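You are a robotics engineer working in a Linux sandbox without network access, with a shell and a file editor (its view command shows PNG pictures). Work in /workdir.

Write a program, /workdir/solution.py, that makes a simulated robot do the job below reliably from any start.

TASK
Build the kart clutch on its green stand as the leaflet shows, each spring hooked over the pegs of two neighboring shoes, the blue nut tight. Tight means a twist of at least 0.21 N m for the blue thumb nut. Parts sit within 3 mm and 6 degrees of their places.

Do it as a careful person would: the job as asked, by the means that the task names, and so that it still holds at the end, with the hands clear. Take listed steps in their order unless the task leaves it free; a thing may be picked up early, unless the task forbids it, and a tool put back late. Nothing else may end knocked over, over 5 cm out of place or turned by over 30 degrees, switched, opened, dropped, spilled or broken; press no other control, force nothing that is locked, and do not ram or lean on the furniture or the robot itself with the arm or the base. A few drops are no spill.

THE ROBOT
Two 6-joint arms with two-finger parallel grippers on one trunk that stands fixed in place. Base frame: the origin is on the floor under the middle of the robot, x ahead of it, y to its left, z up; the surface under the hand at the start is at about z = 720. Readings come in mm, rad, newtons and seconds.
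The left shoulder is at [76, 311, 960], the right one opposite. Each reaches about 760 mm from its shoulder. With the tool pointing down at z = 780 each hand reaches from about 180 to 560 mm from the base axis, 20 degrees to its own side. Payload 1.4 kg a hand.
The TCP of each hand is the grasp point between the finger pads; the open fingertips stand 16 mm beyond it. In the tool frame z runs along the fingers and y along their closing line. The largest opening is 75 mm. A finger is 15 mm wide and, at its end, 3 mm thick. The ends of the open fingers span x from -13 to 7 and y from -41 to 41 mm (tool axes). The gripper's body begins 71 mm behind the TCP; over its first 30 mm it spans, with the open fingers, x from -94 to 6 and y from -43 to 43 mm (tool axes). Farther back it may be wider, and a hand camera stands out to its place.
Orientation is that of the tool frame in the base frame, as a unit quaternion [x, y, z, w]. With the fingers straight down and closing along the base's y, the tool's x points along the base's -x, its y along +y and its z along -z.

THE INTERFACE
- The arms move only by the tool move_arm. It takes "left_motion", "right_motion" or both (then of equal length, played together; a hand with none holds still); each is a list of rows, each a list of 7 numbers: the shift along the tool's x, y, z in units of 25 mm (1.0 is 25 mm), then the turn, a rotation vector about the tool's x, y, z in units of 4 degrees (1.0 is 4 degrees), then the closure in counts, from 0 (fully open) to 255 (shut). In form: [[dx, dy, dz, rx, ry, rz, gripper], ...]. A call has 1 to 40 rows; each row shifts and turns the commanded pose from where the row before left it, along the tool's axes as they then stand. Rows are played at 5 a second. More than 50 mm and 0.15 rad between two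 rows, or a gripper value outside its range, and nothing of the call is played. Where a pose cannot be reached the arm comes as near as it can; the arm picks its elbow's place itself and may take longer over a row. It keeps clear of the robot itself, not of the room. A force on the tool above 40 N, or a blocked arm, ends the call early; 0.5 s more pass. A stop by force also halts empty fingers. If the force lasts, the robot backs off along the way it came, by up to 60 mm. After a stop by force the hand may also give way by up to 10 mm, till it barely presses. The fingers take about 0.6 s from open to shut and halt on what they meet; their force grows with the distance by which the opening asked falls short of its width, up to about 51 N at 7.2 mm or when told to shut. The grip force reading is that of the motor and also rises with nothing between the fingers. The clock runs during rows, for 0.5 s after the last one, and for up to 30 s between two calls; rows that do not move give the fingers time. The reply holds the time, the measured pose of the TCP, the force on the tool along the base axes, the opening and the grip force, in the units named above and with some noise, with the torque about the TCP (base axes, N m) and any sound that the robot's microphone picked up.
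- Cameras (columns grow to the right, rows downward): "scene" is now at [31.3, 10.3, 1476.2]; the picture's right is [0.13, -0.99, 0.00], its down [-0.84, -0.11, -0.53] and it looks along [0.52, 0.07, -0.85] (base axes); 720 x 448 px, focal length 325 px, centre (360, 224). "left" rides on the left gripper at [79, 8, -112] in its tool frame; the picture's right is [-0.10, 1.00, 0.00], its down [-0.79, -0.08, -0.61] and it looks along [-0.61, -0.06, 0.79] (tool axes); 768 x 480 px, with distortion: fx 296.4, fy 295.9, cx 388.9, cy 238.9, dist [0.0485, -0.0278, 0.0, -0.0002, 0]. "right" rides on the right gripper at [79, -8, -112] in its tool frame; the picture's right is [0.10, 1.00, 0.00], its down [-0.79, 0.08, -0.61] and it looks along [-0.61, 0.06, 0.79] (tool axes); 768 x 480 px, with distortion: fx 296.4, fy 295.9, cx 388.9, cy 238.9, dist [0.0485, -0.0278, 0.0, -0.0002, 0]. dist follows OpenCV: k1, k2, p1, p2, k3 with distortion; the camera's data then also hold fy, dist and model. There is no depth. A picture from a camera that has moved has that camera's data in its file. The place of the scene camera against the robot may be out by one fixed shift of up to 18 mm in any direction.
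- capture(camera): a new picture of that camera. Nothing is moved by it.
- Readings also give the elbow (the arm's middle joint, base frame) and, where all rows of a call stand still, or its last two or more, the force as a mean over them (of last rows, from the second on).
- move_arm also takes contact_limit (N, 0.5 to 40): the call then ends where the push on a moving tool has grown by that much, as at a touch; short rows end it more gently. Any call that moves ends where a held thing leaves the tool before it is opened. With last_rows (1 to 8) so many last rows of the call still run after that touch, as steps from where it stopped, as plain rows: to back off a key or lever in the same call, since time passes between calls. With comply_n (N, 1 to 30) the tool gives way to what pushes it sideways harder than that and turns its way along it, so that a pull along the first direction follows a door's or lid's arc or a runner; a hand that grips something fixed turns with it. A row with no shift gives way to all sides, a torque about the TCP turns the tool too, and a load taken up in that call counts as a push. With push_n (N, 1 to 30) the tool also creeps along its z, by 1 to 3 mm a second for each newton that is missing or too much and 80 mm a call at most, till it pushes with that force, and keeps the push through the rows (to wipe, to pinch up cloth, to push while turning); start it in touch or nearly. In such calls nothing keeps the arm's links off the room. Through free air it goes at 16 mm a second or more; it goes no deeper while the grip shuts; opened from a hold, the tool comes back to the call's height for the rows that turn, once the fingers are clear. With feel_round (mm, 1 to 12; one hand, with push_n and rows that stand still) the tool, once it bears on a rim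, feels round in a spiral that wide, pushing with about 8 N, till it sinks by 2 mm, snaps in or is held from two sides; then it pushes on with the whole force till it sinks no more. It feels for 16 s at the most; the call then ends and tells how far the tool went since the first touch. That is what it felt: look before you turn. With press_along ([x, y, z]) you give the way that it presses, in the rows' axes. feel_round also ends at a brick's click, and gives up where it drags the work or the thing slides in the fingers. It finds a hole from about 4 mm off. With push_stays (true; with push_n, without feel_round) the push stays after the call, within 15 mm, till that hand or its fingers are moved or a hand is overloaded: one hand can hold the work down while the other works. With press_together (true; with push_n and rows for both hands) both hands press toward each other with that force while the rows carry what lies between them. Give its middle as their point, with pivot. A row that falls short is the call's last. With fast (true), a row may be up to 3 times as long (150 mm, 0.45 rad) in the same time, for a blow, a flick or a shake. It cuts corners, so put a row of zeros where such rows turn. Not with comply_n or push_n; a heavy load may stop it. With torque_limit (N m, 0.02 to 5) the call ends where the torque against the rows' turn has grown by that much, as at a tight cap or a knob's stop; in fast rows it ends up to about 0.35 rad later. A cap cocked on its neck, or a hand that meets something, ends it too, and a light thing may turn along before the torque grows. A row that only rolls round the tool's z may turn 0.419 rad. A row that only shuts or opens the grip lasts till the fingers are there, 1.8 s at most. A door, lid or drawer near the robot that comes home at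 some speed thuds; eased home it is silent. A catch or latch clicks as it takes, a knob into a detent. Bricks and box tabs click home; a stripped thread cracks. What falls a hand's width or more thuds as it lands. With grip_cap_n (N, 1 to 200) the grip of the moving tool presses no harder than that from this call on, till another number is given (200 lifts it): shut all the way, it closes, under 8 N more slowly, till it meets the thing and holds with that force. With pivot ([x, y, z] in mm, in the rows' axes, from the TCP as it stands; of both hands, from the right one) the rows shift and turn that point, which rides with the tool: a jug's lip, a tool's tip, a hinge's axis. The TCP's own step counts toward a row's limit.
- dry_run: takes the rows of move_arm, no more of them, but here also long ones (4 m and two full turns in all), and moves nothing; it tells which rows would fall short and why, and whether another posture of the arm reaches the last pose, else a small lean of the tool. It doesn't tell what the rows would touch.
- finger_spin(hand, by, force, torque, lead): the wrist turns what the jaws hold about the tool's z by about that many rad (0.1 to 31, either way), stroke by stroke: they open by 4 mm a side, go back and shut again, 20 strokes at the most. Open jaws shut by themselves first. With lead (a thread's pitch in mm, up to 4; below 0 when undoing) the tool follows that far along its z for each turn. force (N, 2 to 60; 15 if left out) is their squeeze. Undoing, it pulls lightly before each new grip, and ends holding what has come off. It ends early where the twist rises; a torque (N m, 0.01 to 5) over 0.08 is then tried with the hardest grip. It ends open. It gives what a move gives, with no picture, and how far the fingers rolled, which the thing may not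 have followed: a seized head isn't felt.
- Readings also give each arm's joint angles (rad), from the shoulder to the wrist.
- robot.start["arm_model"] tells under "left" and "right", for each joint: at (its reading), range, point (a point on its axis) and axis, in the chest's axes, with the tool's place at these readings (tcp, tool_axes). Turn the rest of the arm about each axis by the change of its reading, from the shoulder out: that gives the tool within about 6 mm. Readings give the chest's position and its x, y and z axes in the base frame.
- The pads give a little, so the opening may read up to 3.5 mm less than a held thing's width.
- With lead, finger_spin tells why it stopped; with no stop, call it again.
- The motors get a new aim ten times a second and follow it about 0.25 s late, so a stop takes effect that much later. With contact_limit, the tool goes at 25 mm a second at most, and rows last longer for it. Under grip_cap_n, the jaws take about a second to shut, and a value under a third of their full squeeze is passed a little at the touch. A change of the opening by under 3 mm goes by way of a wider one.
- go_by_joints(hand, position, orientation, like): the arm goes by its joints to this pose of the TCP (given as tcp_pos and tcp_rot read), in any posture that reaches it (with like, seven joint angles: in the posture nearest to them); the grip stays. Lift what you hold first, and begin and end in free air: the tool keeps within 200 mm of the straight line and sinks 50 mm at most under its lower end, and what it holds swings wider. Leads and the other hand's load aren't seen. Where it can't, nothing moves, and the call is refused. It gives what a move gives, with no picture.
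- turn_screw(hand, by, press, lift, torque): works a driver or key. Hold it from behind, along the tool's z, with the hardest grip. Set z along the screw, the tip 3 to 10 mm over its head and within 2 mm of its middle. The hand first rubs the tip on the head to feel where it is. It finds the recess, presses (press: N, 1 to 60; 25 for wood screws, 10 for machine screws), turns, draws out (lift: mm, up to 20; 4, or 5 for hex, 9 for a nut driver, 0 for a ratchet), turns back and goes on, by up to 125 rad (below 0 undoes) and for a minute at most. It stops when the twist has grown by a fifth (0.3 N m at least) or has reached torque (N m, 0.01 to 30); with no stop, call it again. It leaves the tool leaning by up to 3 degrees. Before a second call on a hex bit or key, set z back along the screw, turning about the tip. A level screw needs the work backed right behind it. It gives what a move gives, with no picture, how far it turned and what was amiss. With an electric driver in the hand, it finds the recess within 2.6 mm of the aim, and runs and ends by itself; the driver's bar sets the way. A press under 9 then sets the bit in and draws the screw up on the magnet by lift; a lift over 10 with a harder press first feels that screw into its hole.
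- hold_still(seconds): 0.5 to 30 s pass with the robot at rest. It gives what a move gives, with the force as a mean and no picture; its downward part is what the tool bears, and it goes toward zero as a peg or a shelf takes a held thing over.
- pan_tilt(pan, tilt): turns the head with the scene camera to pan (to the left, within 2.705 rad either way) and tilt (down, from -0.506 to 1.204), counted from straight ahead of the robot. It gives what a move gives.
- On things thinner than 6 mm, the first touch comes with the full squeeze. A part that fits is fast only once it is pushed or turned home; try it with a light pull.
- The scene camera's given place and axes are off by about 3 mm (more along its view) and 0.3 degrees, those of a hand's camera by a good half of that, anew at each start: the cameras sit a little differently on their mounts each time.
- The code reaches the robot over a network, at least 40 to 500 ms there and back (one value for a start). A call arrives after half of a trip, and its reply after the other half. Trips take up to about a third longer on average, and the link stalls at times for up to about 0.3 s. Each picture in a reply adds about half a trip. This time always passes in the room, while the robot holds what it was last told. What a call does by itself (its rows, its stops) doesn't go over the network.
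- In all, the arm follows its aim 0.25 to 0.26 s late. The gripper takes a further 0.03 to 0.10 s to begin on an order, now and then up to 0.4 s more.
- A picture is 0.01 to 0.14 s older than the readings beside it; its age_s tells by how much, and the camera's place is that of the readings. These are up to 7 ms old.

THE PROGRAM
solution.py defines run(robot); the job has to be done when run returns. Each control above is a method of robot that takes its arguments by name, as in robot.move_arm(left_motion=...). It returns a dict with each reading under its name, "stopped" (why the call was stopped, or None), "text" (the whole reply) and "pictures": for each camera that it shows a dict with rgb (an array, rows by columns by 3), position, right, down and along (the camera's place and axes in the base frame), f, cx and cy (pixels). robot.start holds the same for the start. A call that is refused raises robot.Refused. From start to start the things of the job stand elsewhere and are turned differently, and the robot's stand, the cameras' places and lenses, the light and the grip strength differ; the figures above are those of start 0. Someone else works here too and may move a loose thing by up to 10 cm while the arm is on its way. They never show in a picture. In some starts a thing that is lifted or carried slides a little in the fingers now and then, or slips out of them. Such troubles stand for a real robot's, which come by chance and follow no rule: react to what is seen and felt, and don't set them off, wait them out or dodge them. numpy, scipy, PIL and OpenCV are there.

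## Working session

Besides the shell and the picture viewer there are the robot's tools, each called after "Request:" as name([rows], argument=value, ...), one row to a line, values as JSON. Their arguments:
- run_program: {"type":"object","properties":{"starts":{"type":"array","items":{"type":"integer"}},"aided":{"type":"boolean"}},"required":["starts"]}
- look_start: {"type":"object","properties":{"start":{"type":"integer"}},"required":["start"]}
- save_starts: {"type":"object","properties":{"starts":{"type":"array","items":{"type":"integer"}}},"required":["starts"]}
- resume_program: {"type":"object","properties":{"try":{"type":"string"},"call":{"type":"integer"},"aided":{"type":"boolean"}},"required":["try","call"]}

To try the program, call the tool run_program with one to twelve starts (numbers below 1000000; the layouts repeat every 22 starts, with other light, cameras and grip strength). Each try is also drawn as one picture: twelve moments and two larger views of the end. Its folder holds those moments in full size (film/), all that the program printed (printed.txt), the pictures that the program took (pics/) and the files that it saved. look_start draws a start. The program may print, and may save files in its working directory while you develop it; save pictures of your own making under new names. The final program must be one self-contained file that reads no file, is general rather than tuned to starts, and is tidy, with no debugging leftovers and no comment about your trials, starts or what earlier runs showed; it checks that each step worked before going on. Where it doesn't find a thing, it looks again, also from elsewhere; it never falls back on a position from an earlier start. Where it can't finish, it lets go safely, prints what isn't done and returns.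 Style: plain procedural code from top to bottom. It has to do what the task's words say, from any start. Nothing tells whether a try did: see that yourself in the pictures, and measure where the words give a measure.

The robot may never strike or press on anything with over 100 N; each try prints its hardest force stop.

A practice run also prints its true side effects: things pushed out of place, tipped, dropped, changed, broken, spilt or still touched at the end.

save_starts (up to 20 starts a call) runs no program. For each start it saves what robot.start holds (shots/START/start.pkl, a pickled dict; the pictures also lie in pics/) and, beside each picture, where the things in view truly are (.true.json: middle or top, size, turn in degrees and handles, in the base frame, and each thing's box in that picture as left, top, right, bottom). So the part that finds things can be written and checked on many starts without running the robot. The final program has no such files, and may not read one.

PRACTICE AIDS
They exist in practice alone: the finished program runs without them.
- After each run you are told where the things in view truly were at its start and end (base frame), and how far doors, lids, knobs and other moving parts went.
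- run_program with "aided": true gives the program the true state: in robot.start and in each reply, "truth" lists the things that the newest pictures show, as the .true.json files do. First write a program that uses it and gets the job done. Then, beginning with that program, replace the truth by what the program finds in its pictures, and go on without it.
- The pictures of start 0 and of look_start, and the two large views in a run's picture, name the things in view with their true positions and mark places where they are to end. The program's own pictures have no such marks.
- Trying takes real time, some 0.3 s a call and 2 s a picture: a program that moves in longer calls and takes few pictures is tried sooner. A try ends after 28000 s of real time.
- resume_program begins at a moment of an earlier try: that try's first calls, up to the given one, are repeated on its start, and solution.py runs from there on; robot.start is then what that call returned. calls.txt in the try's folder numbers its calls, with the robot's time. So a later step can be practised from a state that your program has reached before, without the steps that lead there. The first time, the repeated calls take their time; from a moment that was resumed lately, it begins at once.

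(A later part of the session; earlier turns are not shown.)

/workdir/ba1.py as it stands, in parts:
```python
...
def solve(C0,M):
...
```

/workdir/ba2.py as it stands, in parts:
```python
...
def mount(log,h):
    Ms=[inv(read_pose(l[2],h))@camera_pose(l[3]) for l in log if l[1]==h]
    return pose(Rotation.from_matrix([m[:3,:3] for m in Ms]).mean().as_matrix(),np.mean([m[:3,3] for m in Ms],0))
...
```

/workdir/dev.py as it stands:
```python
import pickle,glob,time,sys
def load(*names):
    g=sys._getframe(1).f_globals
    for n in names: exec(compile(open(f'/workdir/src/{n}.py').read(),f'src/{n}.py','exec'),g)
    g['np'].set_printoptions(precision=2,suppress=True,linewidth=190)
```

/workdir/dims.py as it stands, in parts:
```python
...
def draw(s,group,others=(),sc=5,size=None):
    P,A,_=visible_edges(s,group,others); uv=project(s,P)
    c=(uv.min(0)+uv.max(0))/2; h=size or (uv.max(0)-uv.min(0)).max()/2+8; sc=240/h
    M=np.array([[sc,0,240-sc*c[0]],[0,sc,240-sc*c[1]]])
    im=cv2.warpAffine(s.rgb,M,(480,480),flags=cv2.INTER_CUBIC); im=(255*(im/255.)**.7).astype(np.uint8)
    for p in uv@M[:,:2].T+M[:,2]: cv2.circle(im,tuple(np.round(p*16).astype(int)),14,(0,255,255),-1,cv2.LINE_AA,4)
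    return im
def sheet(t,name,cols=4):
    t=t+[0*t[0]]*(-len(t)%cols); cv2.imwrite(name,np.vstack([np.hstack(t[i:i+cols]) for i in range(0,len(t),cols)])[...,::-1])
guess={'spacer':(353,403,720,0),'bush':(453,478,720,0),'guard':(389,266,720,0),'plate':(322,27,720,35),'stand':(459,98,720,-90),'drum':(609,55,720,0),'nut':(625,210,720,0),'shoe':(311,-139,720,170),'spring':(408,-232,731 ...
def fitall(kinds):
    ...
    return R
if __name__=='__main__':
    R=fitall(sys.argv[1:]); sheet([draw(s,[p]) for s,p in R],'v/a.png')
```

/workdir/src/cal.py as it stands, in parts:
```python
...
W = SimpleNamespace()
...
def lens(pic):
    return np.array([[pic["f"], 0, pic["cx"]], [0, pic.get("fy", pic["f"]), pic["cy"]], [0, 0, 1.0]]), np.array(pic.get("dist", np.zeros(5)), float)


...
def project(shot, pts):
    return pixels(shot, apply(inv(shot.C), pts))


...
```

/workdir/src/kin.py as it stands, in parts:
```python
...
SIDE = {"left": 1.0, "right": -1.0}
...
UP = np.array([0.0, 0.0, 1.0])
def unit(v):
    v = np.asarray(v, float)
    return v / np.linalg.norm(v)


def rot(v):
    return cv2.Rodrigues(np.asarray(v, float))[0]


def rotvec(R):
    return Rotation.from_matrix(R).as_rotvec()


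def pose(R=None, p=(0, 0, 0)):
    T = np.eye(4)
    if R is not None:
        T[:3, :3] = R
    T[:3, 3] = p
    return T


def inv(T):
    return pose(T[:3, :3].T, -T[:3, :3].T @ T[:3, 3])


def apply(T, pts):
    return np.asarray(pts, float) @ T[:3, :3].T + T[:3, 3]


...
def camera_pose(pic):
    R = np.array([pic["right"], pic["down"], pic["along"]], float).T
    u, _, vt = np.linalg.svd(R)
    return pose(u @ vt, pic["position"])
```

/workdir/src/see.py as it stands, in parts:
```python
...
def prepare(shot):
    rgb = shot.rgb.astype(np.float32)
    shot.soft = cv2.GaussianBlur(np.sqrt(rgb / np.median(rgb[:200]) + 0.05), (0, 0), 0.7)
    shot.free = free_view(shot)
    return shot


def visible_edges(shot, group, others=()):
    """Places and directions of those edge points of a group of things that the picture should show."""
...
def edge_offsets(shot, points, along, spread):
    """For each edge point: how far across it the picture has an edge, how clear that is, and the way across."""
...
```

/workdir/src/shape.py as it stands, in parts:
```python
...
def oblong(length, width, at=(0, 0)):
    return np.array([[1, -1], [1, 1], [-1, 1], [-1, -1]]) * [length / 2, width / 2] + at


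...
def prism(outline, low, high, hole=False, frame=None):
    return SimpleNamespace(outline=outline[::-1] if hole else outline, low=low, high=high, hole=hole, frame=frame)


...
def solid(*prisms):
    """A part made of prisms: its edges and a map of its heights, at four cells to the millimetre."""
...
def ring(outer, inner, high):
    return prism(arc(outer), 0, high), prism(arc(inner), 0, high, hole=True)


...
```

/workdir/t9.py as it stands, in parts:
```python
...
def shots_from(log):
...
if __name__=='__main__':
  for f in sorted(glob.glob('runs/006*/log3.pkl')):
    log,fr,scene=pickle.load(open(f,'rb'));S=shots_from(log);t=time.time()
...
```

View /workdir/v/a.png

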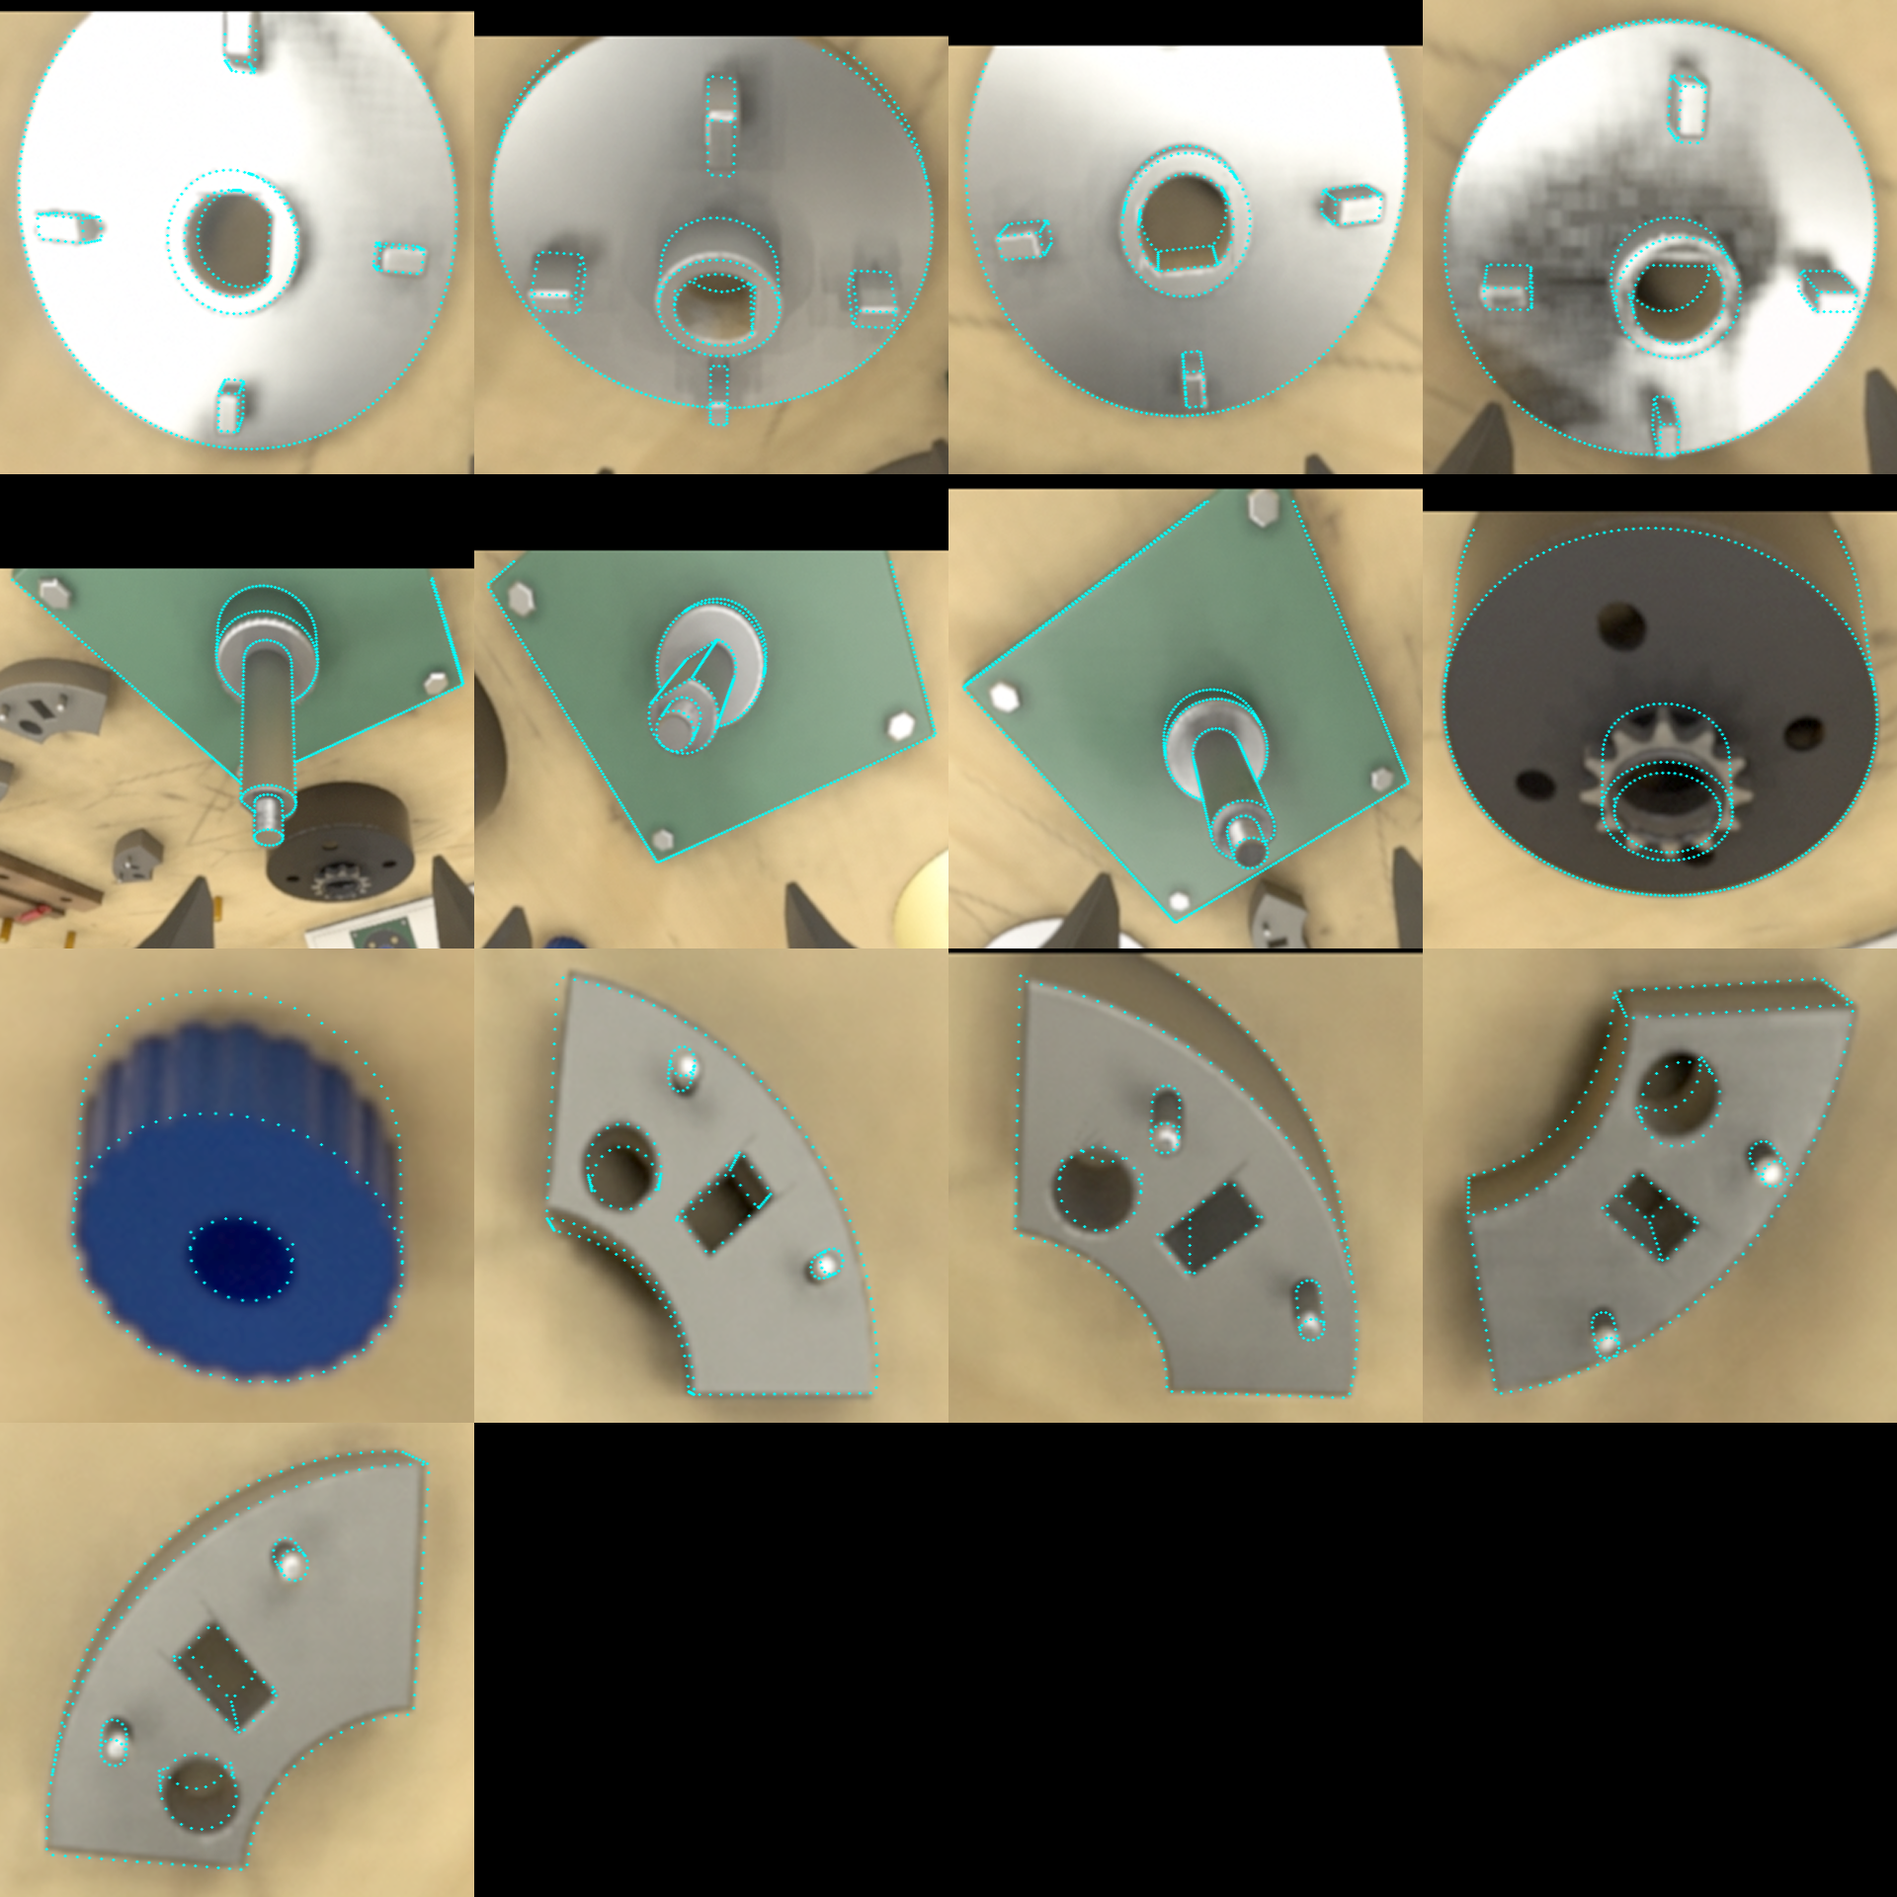

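```bash
cd /workdir && cat > dims2.py <<'E'
from dims import *
def sprocket(ro,ri,n=12):
    a=np.arange(4*n)//4*2*np.pi/n+np.tile([-.36,-.07,.07,.36],n)*2*np.pi/n
    return np.c_[np.cos(a),np.sin(a)]*np.tile([ri,ro,ro,ri],n)[:,None]
MK={
'stand':(lambda a,t,cr,ch,sr,fl,sh,tr,th:solid(prism(oblong(a,a),0,t),prism(arc(cr),t,ch),prism(dee(sr,fl),ch,sh),prism(arc(tr),sh,th)),dict(a=130.1,t=10.1,cr=20.1,ch=25.3,sr=9.51,fl=7.1,sh=92.2,tr=4.8,th=106.1)),
'spacer':(lambda o,i,h:solid(*ring(o,i,h)),dict(o=15.01,i=10.1,h=8.1)),
'bush':(lambda o,i,h:solid(*ring(o,i,h)),dict(o=12.51,i=10.1,h=40.1)),
'washer':(lambda o,i,h:solid(*ring(o,i,h)),dict(o=15.01,i=5.51,h=2.9)),
'nut':(lambda o,i,h:solid(*ring(o,i,h)),dict(o=16.1,i=5.01,h=14.1)),
'guard':(lambda o,t,ho,hi,h:solid(prism(arc(o),0,t),prism(arc(ho),t,h),prism(arc(hi),0,h,hole=True)),dict(o=46.01,t=2.01,ho=16.1,hi=13.01,h=10.1)),
'drum':(lambda o,t,ho,hi,h:solid(prism(arc(o),0,t),prism(arc(ho),h-3,h),prism(arc(hi),0,h,hole=True)),dict(o=53.01,t=34.01,ho=16.1,hi=13.01,h=50.1)),
'plate':(lambda o,t,ho,hi,fl,h,ll,lw,lr,lh:solid(prism(arc(o),0,t),prism(arc(ho),t,h),prism(dee(hi,fl),0,h,hole=True),*[prism(oblong(ll,lw,(lr,0))@rot(UP*a)[:2,:2].T,t,lh) for a in QUARTERS]),dict(o=48.01,t=5.1,ho=13.3,hi=9.9,fl=7.5,h=18.01,ll=9.01,lw=4.51,lr=35,lh=18.01)),
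'shoe':(lambda o,i,sp,h,sl,sw,sx,pr,px,py,gr,gx,gy,gh:solid(prism(np.vstack([arc(o,(-LUG,0),sp),arc(i,(-LUG,0),sp)[::-1]]),0,h),prism(oblong(sl,sw,(sx,0)),0,h,hole=True),prism(arc(pr,(px,py)),0,h,hole=True),prism(arc(gr,(gx,gy)),h,gh),prism(arc(gr,(gx,-gy)),h,gh)),dict(o=48.01,i=22.01,sp=42.01,h=16.1,sl=11.01,sw=6.4,sx=0,pr=4.85,px=-7,py=12,gr=1.5,gx=5,gy=14.4,gh=24.01)),
'spring':(lambda r,l,e,o,i:solid(prism(arc(r),-l,l,frame=pose(rot([0,math.pi/2,0]),[0,0,4])),*[prism(arc(q,(x,0)),3.8,4.2,hole=q<3.3) for x in (-e,e) for q in (o,i)]),dict(r=3.6,l=12.01,e=18.8,o=4.01,i=2.7)),
}
def refine(kind,R,fixed=(),zs=.5):
    mk,d=MK[kind];names=list(d);x=np.array(list(d.values()),float);x0=x.copy();n=len(x)
    sig=np.array([.05 if k in fixed else 1.5 for k in names]);z0=[guess[kind][2]]*len(R)
    for it in range(8):
        sh=SHAPES[kind]=mk(*x);D=[]
        for k in range(n):
            y=x.copy();y[k]+=1e-5;D.append((mk(*y).points-sh.points)/1e-5)
        D=np.array(D);N=n+6*len(R);H=np.zeros((N,N));g=np.zeros(N);H[:n,:n]=np.diag(sig**-2.);g[:n]=(x0-x)/sig**2
        for i,(s,p) in enumerate(R):
            p.shape=sh;P,A,at=visible_edges(s,[p]);off,cl,ac=edge_offsets(s,P,A,1.5 if it<3 else 1.);uv=project(s,P)
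            sl=np.stack([((project(s,P+.1*a)-uv)*ac).sum(1)*10 for a in p.T[:3,:3].T],1)
            J=np.zeros((len(P),N));J[:,:n]=np.einsum('knj,nj->nk',D[:,at],sl);J[:,n+6*i:n+6*i+6]=np.c_[sl,np.cross(sh.points[at],sl)]
            w=cl/(1+off**2)**2/.7**2;H+=J.T@(J*w[:,None]);g+=J.T@(w*off)
            pr=np.array([9,9,zs,.003,.003,.1 if kind in('plate','shoe','spring','stand') else 1e-4])**-2.;k=n+6*i;H[k:k+6,k:k+6]+=np.diag(pr)
            g[k+2]+=pr[2]*(z0[i]-p.T[2,3]);g[k+3:k+5]+=pr[3]*np.cross(UP,p.T[2,:3])[:2]
        dx=np.linalg.solve(H,g);x+=dx[:n]
        for i,(s,p) in enumerate(R): k=n+6*i;p.T=p.T@pose(rot(dx[k+3:k+6]),dx[k:k+3])
    sd=np.sqrt(np.diag(np.linalg.inv(H)))
    print(kind,' '.join('%s=%.2f(%.2f)'%(a,b,c) for a,b,c in zip(names,x,sd)),[round(p.T[2,3],1) for s,p in R])
if __name__=='__main__':
    t=[]
    for kind,fx in dict(stand=(),plate=('o',),shoe=(),spacer=('h',),bush=('h',),washer=('h',),nut=(),guard=('o',),drum=('o',),spring=()).items():
        SHAPES[kind]=MK[kind][0](*MK[kind][1].values())
        R=fitall([kind]);refine(kind,R,fx)
        if kind in('spacer','bush','washer','guard','spring'): t+=[draw(s,[p]) for s,p in R]
    sheet(t,'v/a.png',5)
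E
python3 dims2.py | grep -v '^[0-9]'
```

```text
stand a=131.53(0.47) t=6.54(0.71) cr=19.84(0.08) ch=24.43(0.65) sr=9.53(0.05) fl=7.67(0.07) sh=90.35(0.48) tr=4.51(0.05) th=104.52(0.46) [np.float64(719.9), np.float64(720.8), np.float64(719.2)]
plate o=48.02(0.04) t=4.65(0.18) ho=13.60(0.03) hi=9.66(0.03) fl=7.91(0.07) h=17.08(0.18) ll=8.82(0.08) lw=4.57(0.06) lr=35.54(0.05) lh=17.88(0.19) [np.float64(719.7), np.float64(720.9), np.float64(720.3), np.float64(719.7)]
shoe o=48.35(0.17) i=22.70(0.15) sp=41.05(0.17) h=16.05(0.18) sl=10.70(0.10) sw=6.69(0.07) sx=0.71(0.17) pr=4.82(0.03) px=-7.29(0.17) py=12.32(0.05) gr=1.30(0.03) gx=5.30(0.17) gy=13.84(0.05) gh=23.04(0.22) [np.float64(719.0), np.float64(721.2), np.float64(719.5), np.float64(720.8)]
spacer o=14.77(0.04) i=10.28(0.03) h=8.08(0.05) [np.float64(720.4), np.float64(719.7), np.float64(719.7)]
bush o=12.31(0.04) i=9.58(0.04) h=40.07(0.05) [np.float64(720.2), np.float64(719.4), np.float64(719.7)]
washer o=14.62(0.05) i=5.48(0.05) h=2.89(0.05) [np.float64(731.5), np.float64(732.5)]
nut o=15.88(0.08) i=5.17(0.09) h=12.20(0.19) [np.float64(720.0)]
guard o=46.01(0.04) t=1.28(0.14) ho=16.31(0.03) hi=13.21(0.03) h=11.00(0.14) [np.float64(719.3), np.float64(720.7), np.float64(720.2)]
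drum o=53.00(0.05) t=35.11(0.41) ho=14.97(0.08) hi=14.24(0.10) h=50.78(0.42) [np.float64(719.7)]
spring r=3.57(0.03) l=11.79(0.05) e=18.75(0.04) o=4.04(0.02) i=2.52(0.03) [np.float64(731.0), np.float64(731.5), np.float64(731.6), np.float64(730.0)]
```

View /workdir/v/a.png

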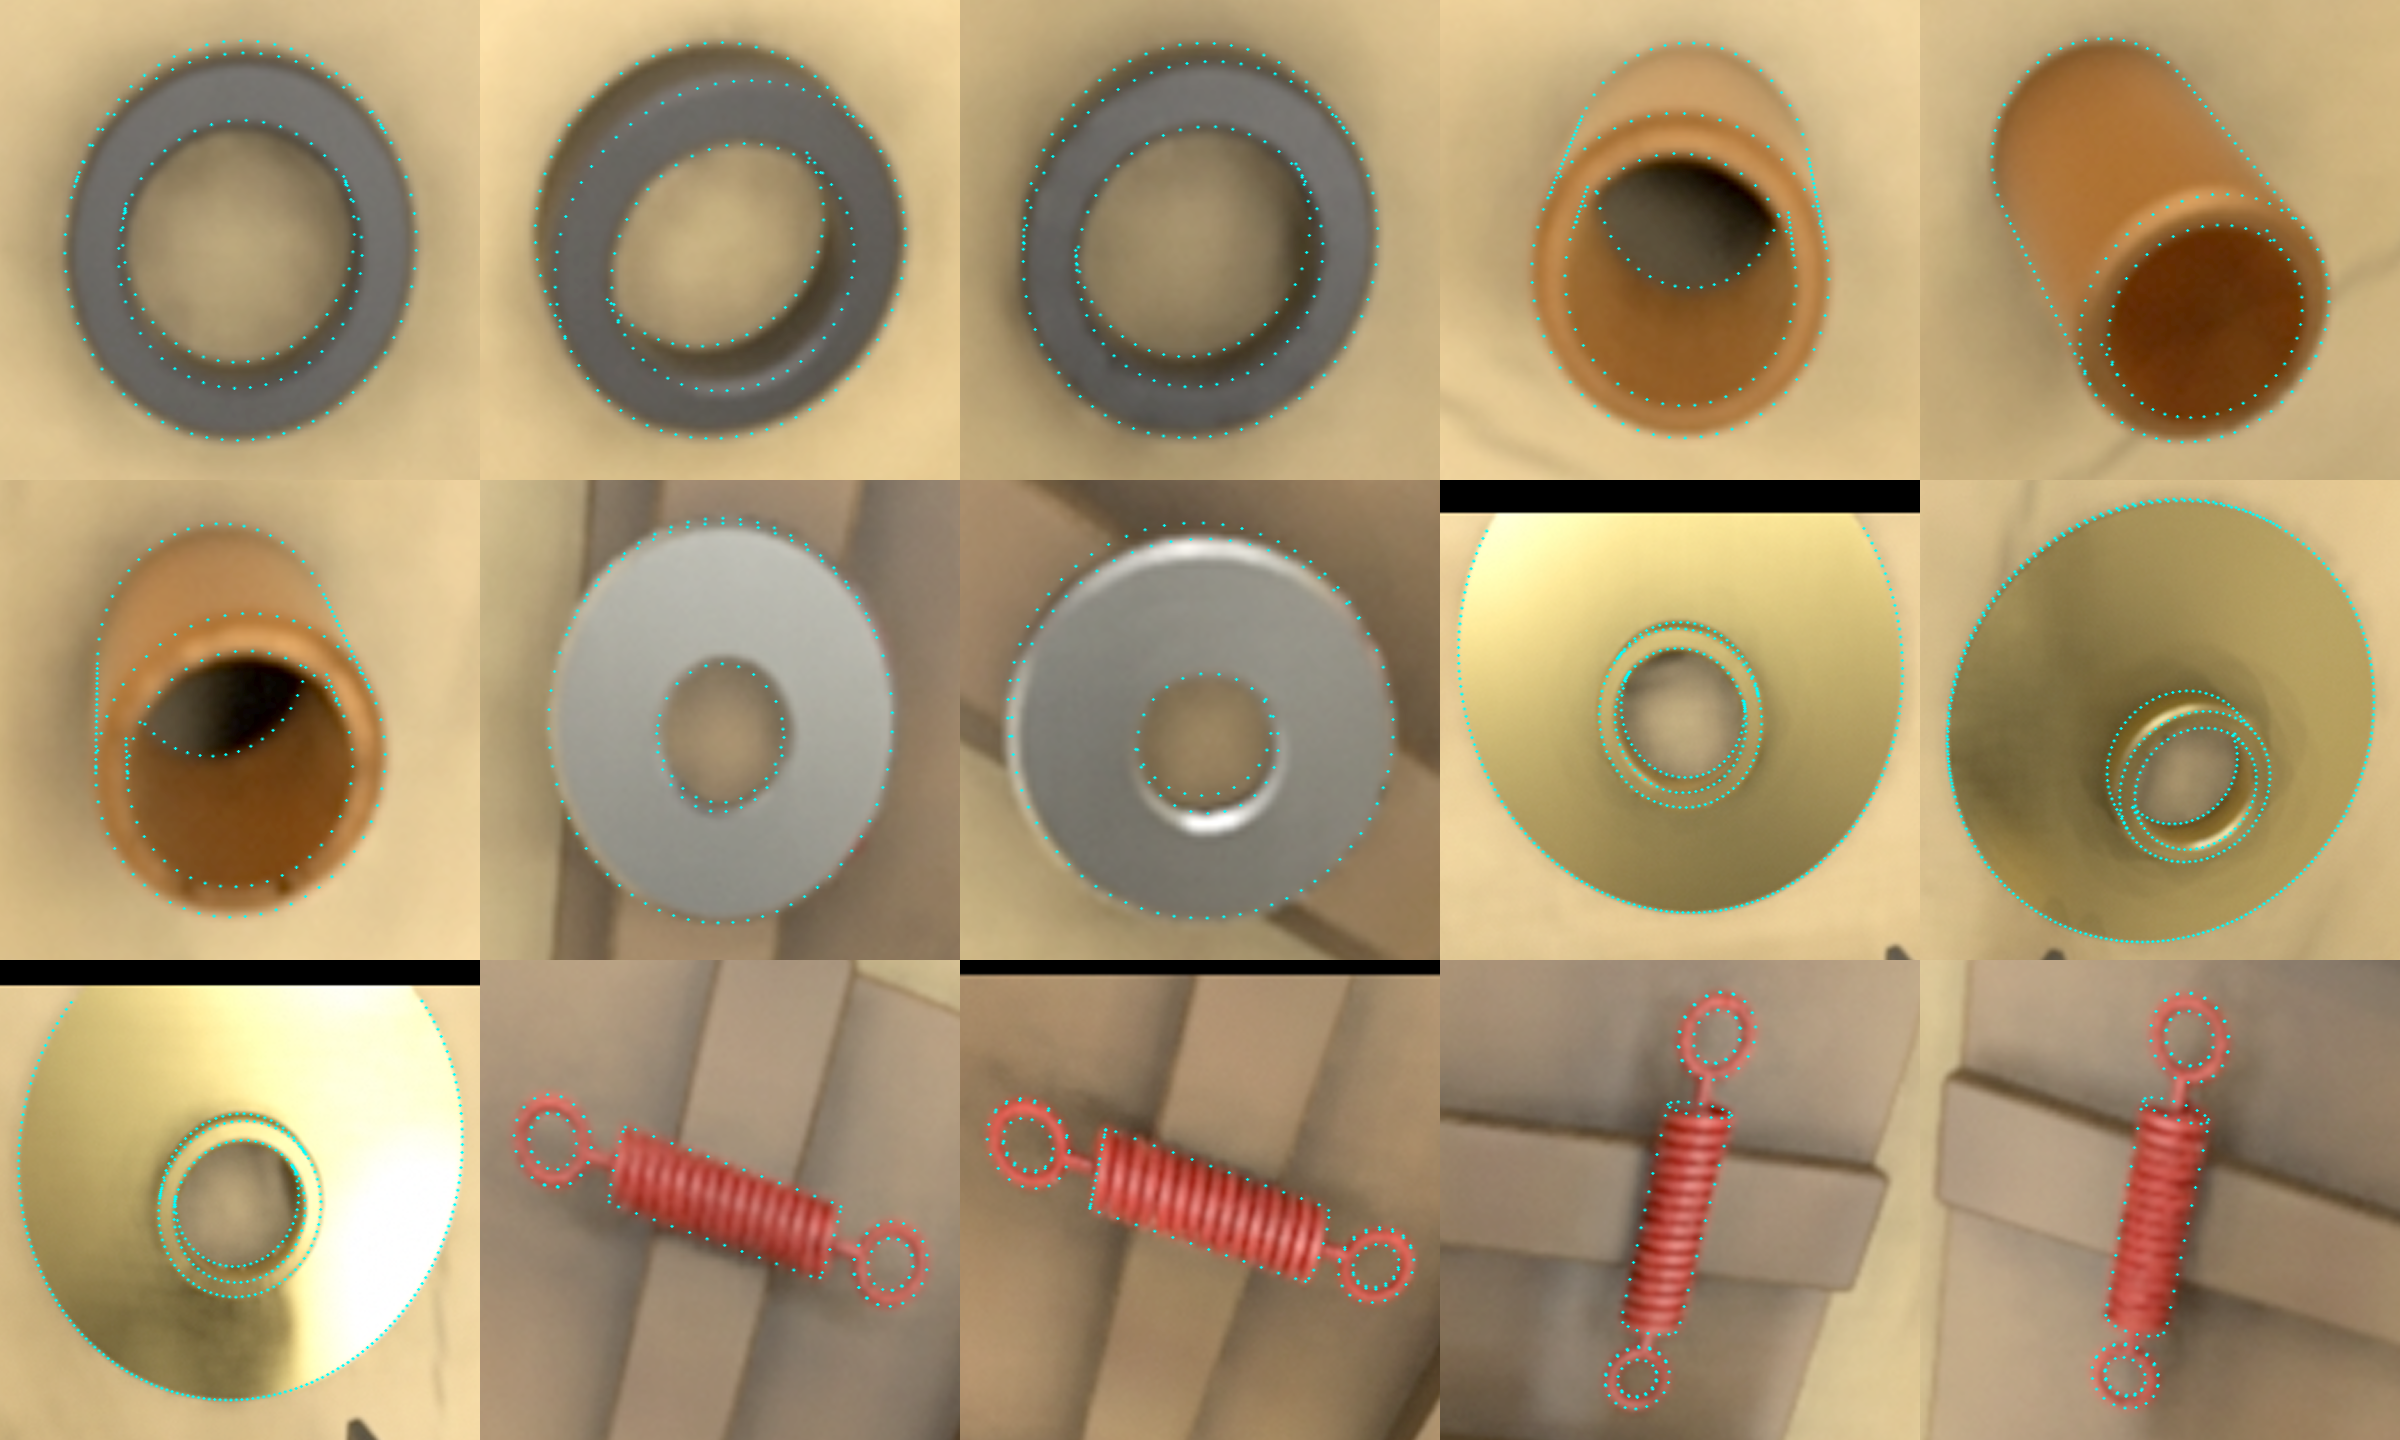

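```bash
cd /workdir
cat > t14.py <<'E'
from t9 import *
load('shape','hand','see')
def line(*c):
    c=np.array(c,float);P=np.vstack([a+(b-a)*np.linspace(.1,.9,8)[:,None] for a,b in zip(c,c[1:])]);A=np.repeat([unit(b-a) for a,b in zip(c,c[1:])],8,0);return P,A
D=[]
for f in sorted(glob.glob('runs/006*/log3.pkl')):
    log,fr,scene=pickle.load(open(f,'rb'));S=shots_from(log)
    for h in SIDE:
        own=[s for s in S if s.hand==h];s=own[0];s.rgb=np.median([o.rgb for o in own],0).astype(np.uint8);s.opening=75;prepare(s);s.C=W.mount[h].copy();D.append(s)
        print(f,h,W.mount[h][:3,3],np.degrees(rotvec(W.mount[h][:3,:3])),s.K[[0,1,0,1],[0,1,2,2]])
pickle.dump(D,open('v/fing.pkl','wb'))
t=[]
for s in D[:6]:
    ims=[]
    for sg in(-1,1):
        T=pose(np.array([[1,0,0],[0,0,-1],[0,1,0.]]).T,[0,37.5*sg,0])
        xs,ys=np.meshgrid(np.arange(-45,20,1/4),np.arange(-25,35,1/4));im=cv2.remap(s.rgb,project(s,apply(T,np.stack([xs,ys,0*xs],-1))).astype(np.float32),None,cv2.INTER_CUBIC)
        for x in range(-40,20,10):
            for y in range(-20,35,10): cv2.drawMarker(im,((x+45)*4,(y+25)*4),(0,255,255) if x or y else (255,0,0),cv2.MARKER_CROSS,5)
        ims.append(im)
    for sg in(-1,1):
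        T=pose(np.array([[0,sg,0],[0,0,-1],[-sg,0,0.]]).T,[7,37.5*sg,0])
        xs,ys=np.meshgrid(np.arange(-25,40,1/4),np.arange(-25,35,1/4));im=cv2.remap(s.rgb,project(s,apply(T,np.stack([xs,ys,0*xs],-1))).astype(np.float32),None,cv2.INTER_CUBIC)
        for x in range(-20,40,10):
            for y in range(-20,35,10): cv2.drawMarker(im,((x+25)*4,(y+25)*4),(0,255,255) if x or y else (255,0,0),cv2.MARKER_CROSS,5)
        ims.append(im)
    t.append(np.vstack(ims))
cv2.imwrite('v/a.png',np.hstack(t)[...,::-1])
E
python3 t14.py
```

```text
runs/006_start1/log3.pkl left [  79.49    8.64 -113.41] [-28.43 -31.37  91.78] [296.4 295.9 388.9 238.9]
runs/006_start1/log3.pkl right [  79.17   -7.61 -112.79] [-30.55 -27.71  81.12] [296.4 295.9 388.9 238.9]
runs/006_start11/log3.pkl left [  78.39    6.79 -112.89] [-28.47 -31.37  91.79] [296.4 295.9 388.9 238.9]
runs/006_start11/log3.pkl right [  78.52   -7.94 -112.59] [-30.59 -27.77  81.14] [296.4 295.9 388.9 238.9]
runs/006_start14/log3.pkl left [  79.11    6.97 -113.11] [-28.44 -31.37  91.7 ] [296.4 295.9 388.9 238.9]
runs/006_start14/log3.pkl right [  78.97   -7.98 -112.46] [-30.58 -27.74  81.07] [296.4 295.9 388.9 238.9]
runs/006_start17/log3.pkl left [  79.41    8.15 -113.26] [-28.44 -31.3   91.76] [296.4 295.9 388.9 238.9]
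runs/006_start17/log3.pkl right [  79.14   -7.63 -112.76] [-30.54 -27.65  81.15] [296.4 295.9 388.9 238.9]
runs/006_start2/log3.pkl left [  78.52    8.38 -112.77] [-28.47 -31.38  91.79] [296.4 295.9 388.9 238.9]
runs/006_start2/log3.pkl right [  78.85   -7.57 -112.58] [-30.6  -27.76  81.14] [296.4 295.9 388.9 238.9]
runs/006_start5/log3.pkl left [  79.54    7.48 -112.99] [-28.46 -31.39  91.74] [296.4 295.9 388.9 238.9]
runs/006_start5/log3.pkl right [  79.05   -7.87 -112.6 ] [-30.61 -27.7   81.07] [296.4 295.9 388.9 238.9]
```

View /workdir/v/a.png

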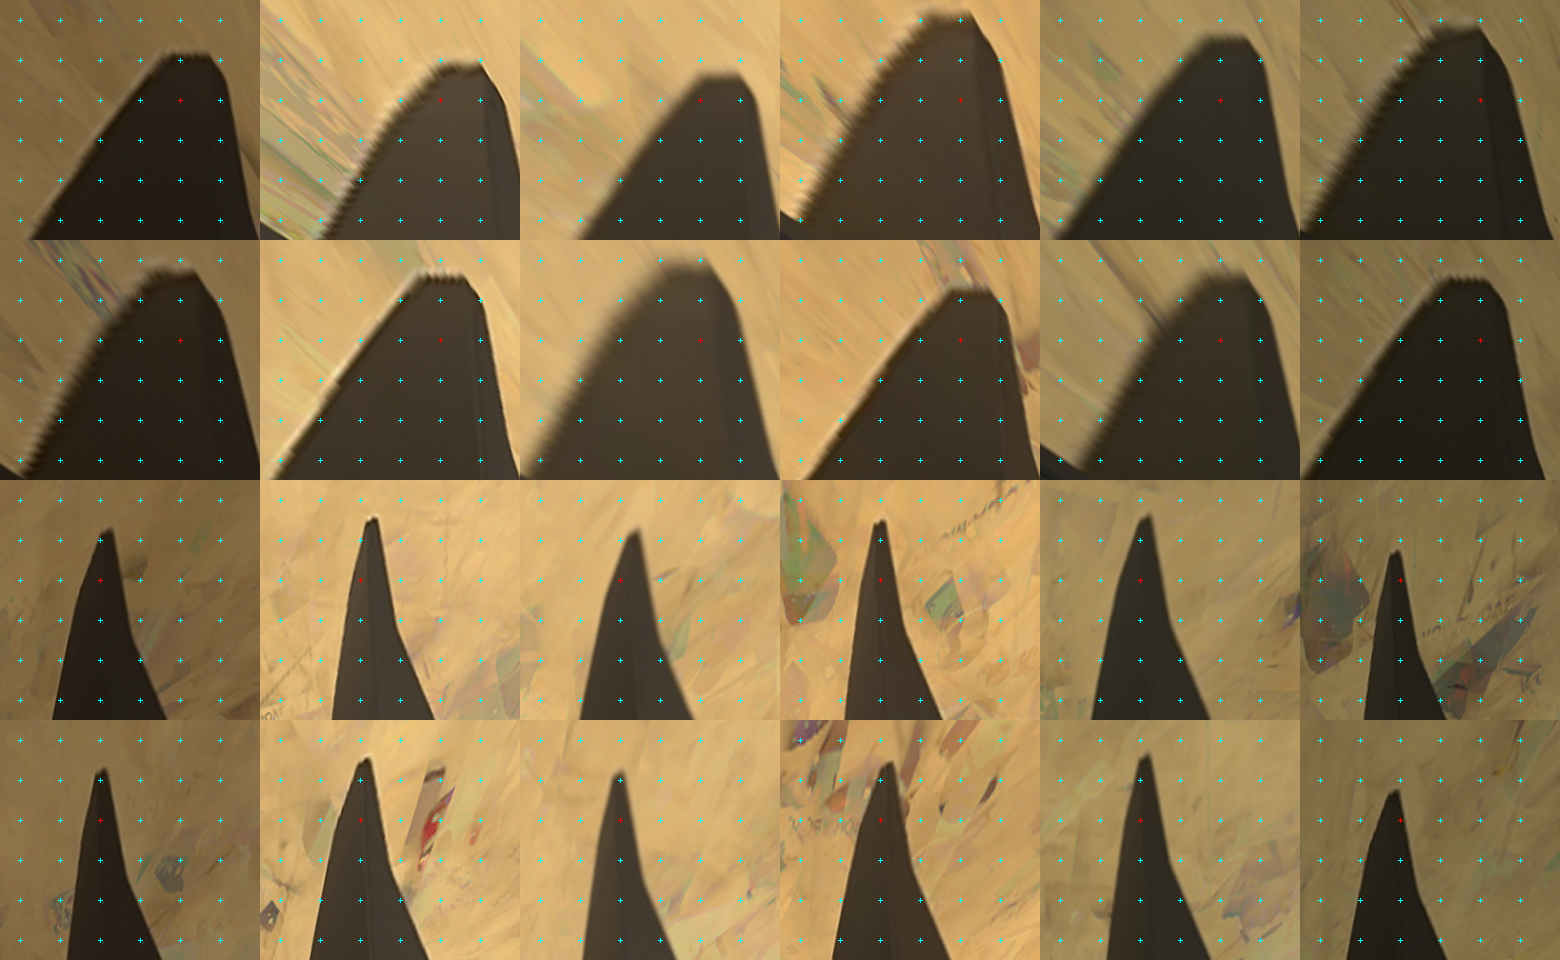

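```bash
cd /workdir && cat > t15.py <<'E'
from dims import *
D=pickle.load(open('v/fing.pkl','rb'))
def model(v):
    c=np.array([[v[0],0,-20],[v[1],0,-3],[v[2],0,16],[v[3],0,16],[v[3],v[4],16],[7.5,v[5],1],[7.5,v[6],-13],[7.5,v[7],-30]])
    P=np.vstack([a+(b-a)*np.linspace(.2,.8,6)[:,None] for a,b in zip(c,c[1:])])+[0,37.5,0];A=np.repeat([unit(b-a) for a,b in zip(c,c[1:])],6,0)
    return np.vstack([P,P*[1,-1,1]]),np.vstack([A,A*[1,-1,1]])
v=np.array([-35,-20,-5,6,2.5,4.7,6.5,14.]);X=np.zeros((len(D),6));sig=np.array([1.6,1.6,1.6,.003,.003,.003]);M=[s.C.copy() for s in D]
def res(s,M0,x,v): s.C=M0@pose(rot(x[3:]),x[:3]);return project(s,model(v)[0])
for it in range(14):
    N=8+6*len(D);H=np.zeros((N,N));g=np.zeros(N);H[:8,:8]=np.eye(8)/9;R=[]
    for i,s in enumerate(D):
        uv=res(s,M[i],X[i],v);sp=max(.8,5*.75**it);off,cl,ac=edge_offsets(s,*model(v),sp);J=np.zeros((len(uv),N))
        for k in range(8): J[:,k]=((res(s,M[i],X[i],v+1e-4*np.eye(8)[k])-uv)*ac).sum(1)*1e4
        for k in range(6): J[:,8+6*i+k]=((res(s,M[i],X[i]+1e-5*np.eye(6)[k],v)-uv)*ac).sum(1)*1e5
        w=cl/(1+(off/sp)**2)/.5**2;H+=J.T@(J*w[:,None]);g+=J.T@(w*off);k=8+6*i;H[k:k+6,k:k+6]+=np.diag(sig**-2);g[k:k+6]-=X[i]/sig**2;R.append(off)
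    d=np.linalg.solve(H,g);v+=d[:8];X+=d[8:].reshape(-1,6)
print(v);print(np.c_[X*[1,1,1,1e3,1e3,1e3],np.std(R,1)]);print(np.mean(R,0).reshape(-1,6))
E
python3 t15.py
```

```text
[-30.95 -20.9   -5.28   6.     2.74   4.12   6.64  13.82]
[[ 0.39 -0.91  2.06  2.25  2.03  1.63  0.19]
 [ 0.82  0.03  3.52 -0.63  0.18 -0.42  0.19]
 [ 1.66 -1.89  4.54  1.4   1.89 -1.2   0.16]
 [-0.87 -0.1  -0.01 -0.86 -1.1  -2.59  0.17]
 [-0.17  0.72  0.53  0.27  1.74  2.45  0.17]
 [ 0.01 -3.03 -3.06  2.2   0.68  0.81  0.19]
 [-1.07  0.03  2.83 -1.62  0.62  4.94  0.15]
 [ 0.24 -0.3   1.13 -0.56  0.61 -0.44  0.17]
 [ 1.09 -1.59  1.52  1.85  0.21  2.58  0.15]
 [-0.89 -0.56 -0.99  2.04 -1.57 -4.66  0.13]
 [-0.65 -0.62  4.25 -0.37  0.37  2.74  0.16]
 [ 0.33 -0.91  1.21  0.79 -0.85 -1.16  0.15]]
[[-0.01 -0.05 -0.03 -0.01 -0.06 -0.09]
 [ 0.16  0.19  0.1   0.03 -0.   -0.08]
 [-0.    0.01 -0.04  0.   -0.08 -0.1 ]
 [-0.35 -0.22 -0.04  0.15  0.2   0.14]
 [-0.02 -0.01  0.01  0.02  0.02  0.  ]
 [ 0.01  0.01  0.02 -0.01 -0.02 -0.04]
 [ 0.02  0.06  0.05  0.04 -0.   -0.01]
 [-0.07  0.04  0.06  0.03  0.12  0.21]
 [-0.02 -0.12 -0.09 -0.01  0.07  0.07]
 [-0.03 -0.01 -0.    0.02 -0.    0.01]
 [ 0.36  0.22  0.03 -0.16 -0.2  -0.15]
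 [-0.02 -0.   -0.01 -0.02 -0.02 -0.02]
 [ 0.02  0.02  0.03  0.04  0.03  0.04]
 [-0.04 -0.02 -0.    0.02  0.03  0.03]]
```

```bash
cd /workdir && sed -i 's/\[0,37.5,0\]/[0,37.9,0]/; s/v=np.array(\[-35,-20,-5,6,2.5,4.7,6.5,14.\])/v=np.array([-31,-21,-5,6,2.5,4.,6.5,14.])/' t15.py && python3 t15.py | head -13 && python3 - <<'E'
import pickle,glob,cv2,numpy as np
t=[]
for f in sorted(glob.glob('/workdir/runs/006*/log3.pkl')):
    log,fr,scene=pickle.load(open(f,'rb')); print(f,type(scene), scene.keys() if hasattr(scene,'keys') else len(scene))
    t.append(scene['rgb'] if 'rgb' in scene else scene['pictures']['scene']['rgb'])
cv2.imwrite('/workdir/v/a.png',cv2.resize(np.vstack([np.hstack(t[i:i+2]) for i in (0,2,4)])[...,::-1],None,fx=1.35,fy=1.35,interpolation=cv2.INTER_CUBIC))
E
```

```text
[-31.13 -21.1   -5.45   6.01   2.75   4.15   6.63  13.75]
[[ 0.39 -0.73  0.54  2.1   2.18  1.51  0.19]
 [ 0.81  0.19  2.04 -0.91  0.23 -0.45  0.19]
 [ 1.68 -1.7   3.07  1.33  1.86 -1.16  0.16]
 [-0.86  0.11 -1.53 -0.88 -1.23 -2.52  0.17]
 [-0.17  0.94 -0.99  0.25  1.72  2.36  0.16]
 [-0.01 -2.88 -4.6   2.03  0.73  0.73  0.19]
 [-1.09  0.24  1.32 -1.68  0.77  4.96  0.16]
 [ 0.26 -0.09 -0.37 -0.55  0.47 -0.43  0.17]
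 [ 1.12 -1.39  0.01  1.88  0.23  2.62  0.17]
 [-0.89 -0.37 -2.51  1.93 -1.68 -4.67  0.13]
 [-0.64 -0.44  2.75 -0.54  0.29  2.8   0.15]
 [ 0.3  -0.75 -0.29  0.59 -0.72 -1.04  0.15]]
/workdir/runs/006_start1/log3.pkl <class 'list'> 1Traceback (most recent call last):
  File "<stdin>", line 5, in <module>
TypeError: list indices must be integers or slices, not str
```

View /workdir/v/a.png

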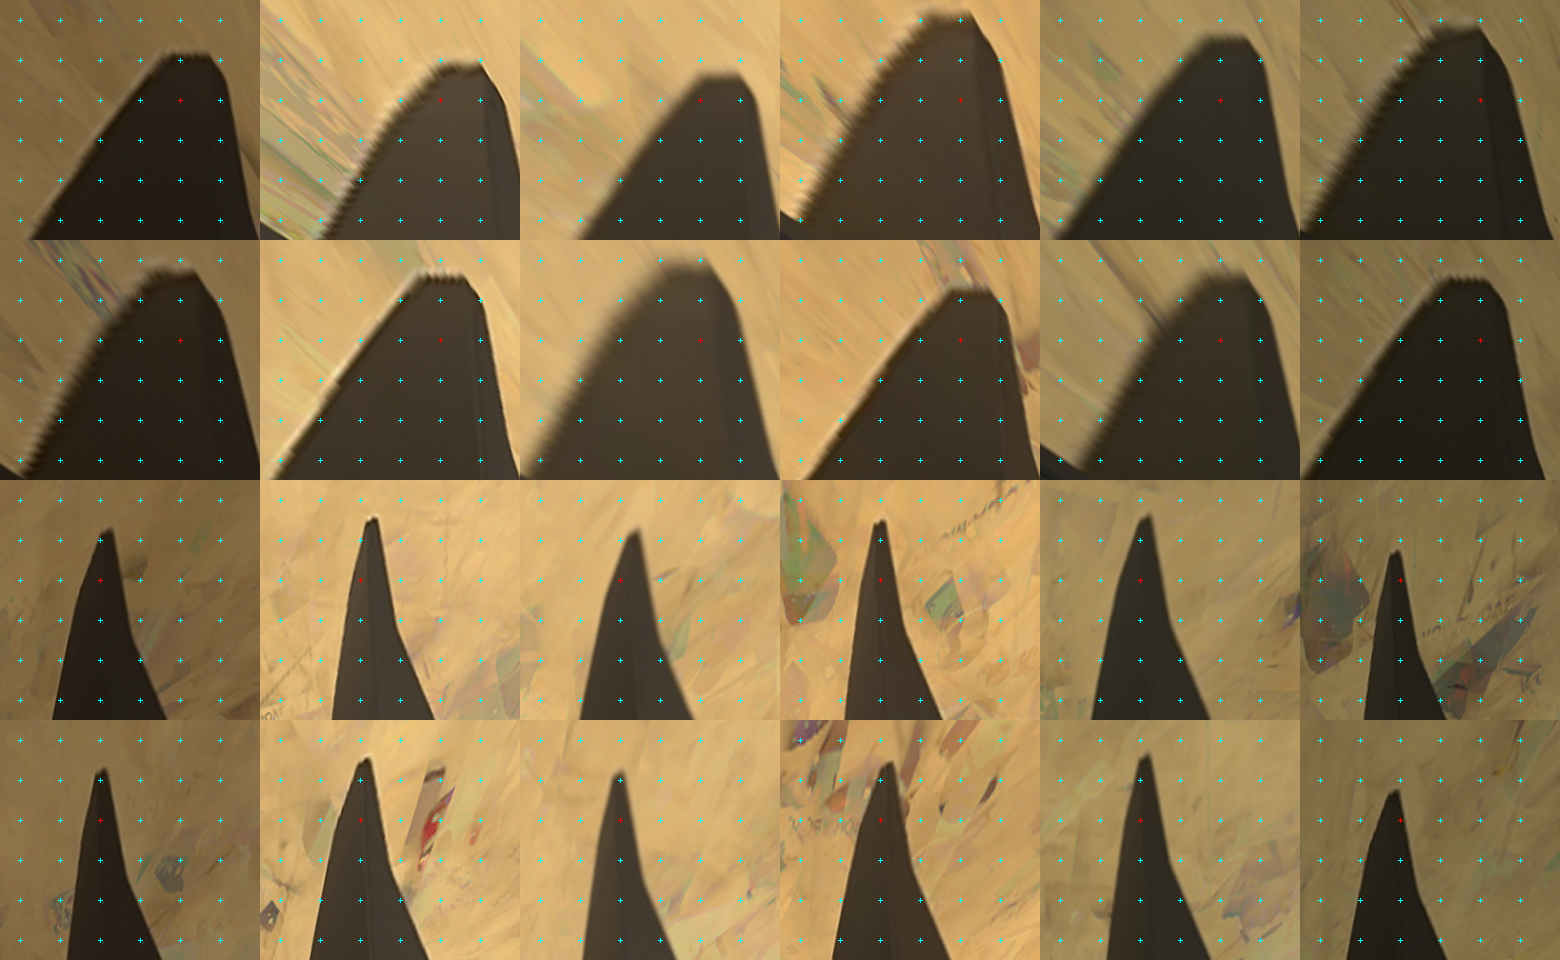

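```bash
cd /workdir && cat > t16.py <<'E'
from dims import *
import json
def scene_shots():
    R=[]
    for n in sorted(int(d.split('/')[1]) for d in glob.glob('shots/*')):
        st=pickle.load(open(f'shots/{n}/start.pkl','rb'));pic=st['pictures']['scene'];K,d=lens(pic)
        s=SimpleNamespace(hand='scene',rgb=pic['rgb'],K=K,dist=d,C=camera_pose(pic),n=n);s.truth=json.load(open(glob.glob(f'shots/{n}/pics/*scene.true.json')[0]))['things'];R.append(s)
    for f in sorted(glob.glob('runs/006*/log3.pkl')):
        sc=pickle.load(open(f,'rb'))[2][0];pic=sc if isinstance(sc,dict) else [x for x in sc if isinstance(x,dict)][0]
        if 'pictures' in pic: pic=pic['pictures']['scene']
        K,d=lens(pic);n=int(f.split('start')[1].split('/')[0]);R.append(SimpleNamespace(hand='scene',rgb=pic['rgb'],K=K,dist=d,C=camera_pose(pic),n=n,truth=R[n].truth))
    return R
def topdown(s,z=728,cell=1.5):
    xs,ys=np.meshgrid(np.arange(880,140,-cell),np.arange(720,-660,-cell),indexing='ij')
    return cv2.remap(s.rgb,project(s,np.stack([xs,ys,0*xs+z],-1)).astype(np.float32),None,cv2.INTER_CUBIC)
if __name__=='__main__':
    R=scene_shots();sheet([topdown(s) for s in R[20:]]+[topdown(R[3]),topdown(R[8])],'v/a.png',2)
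E
python3 t16.py
```

```text
(no output)
```

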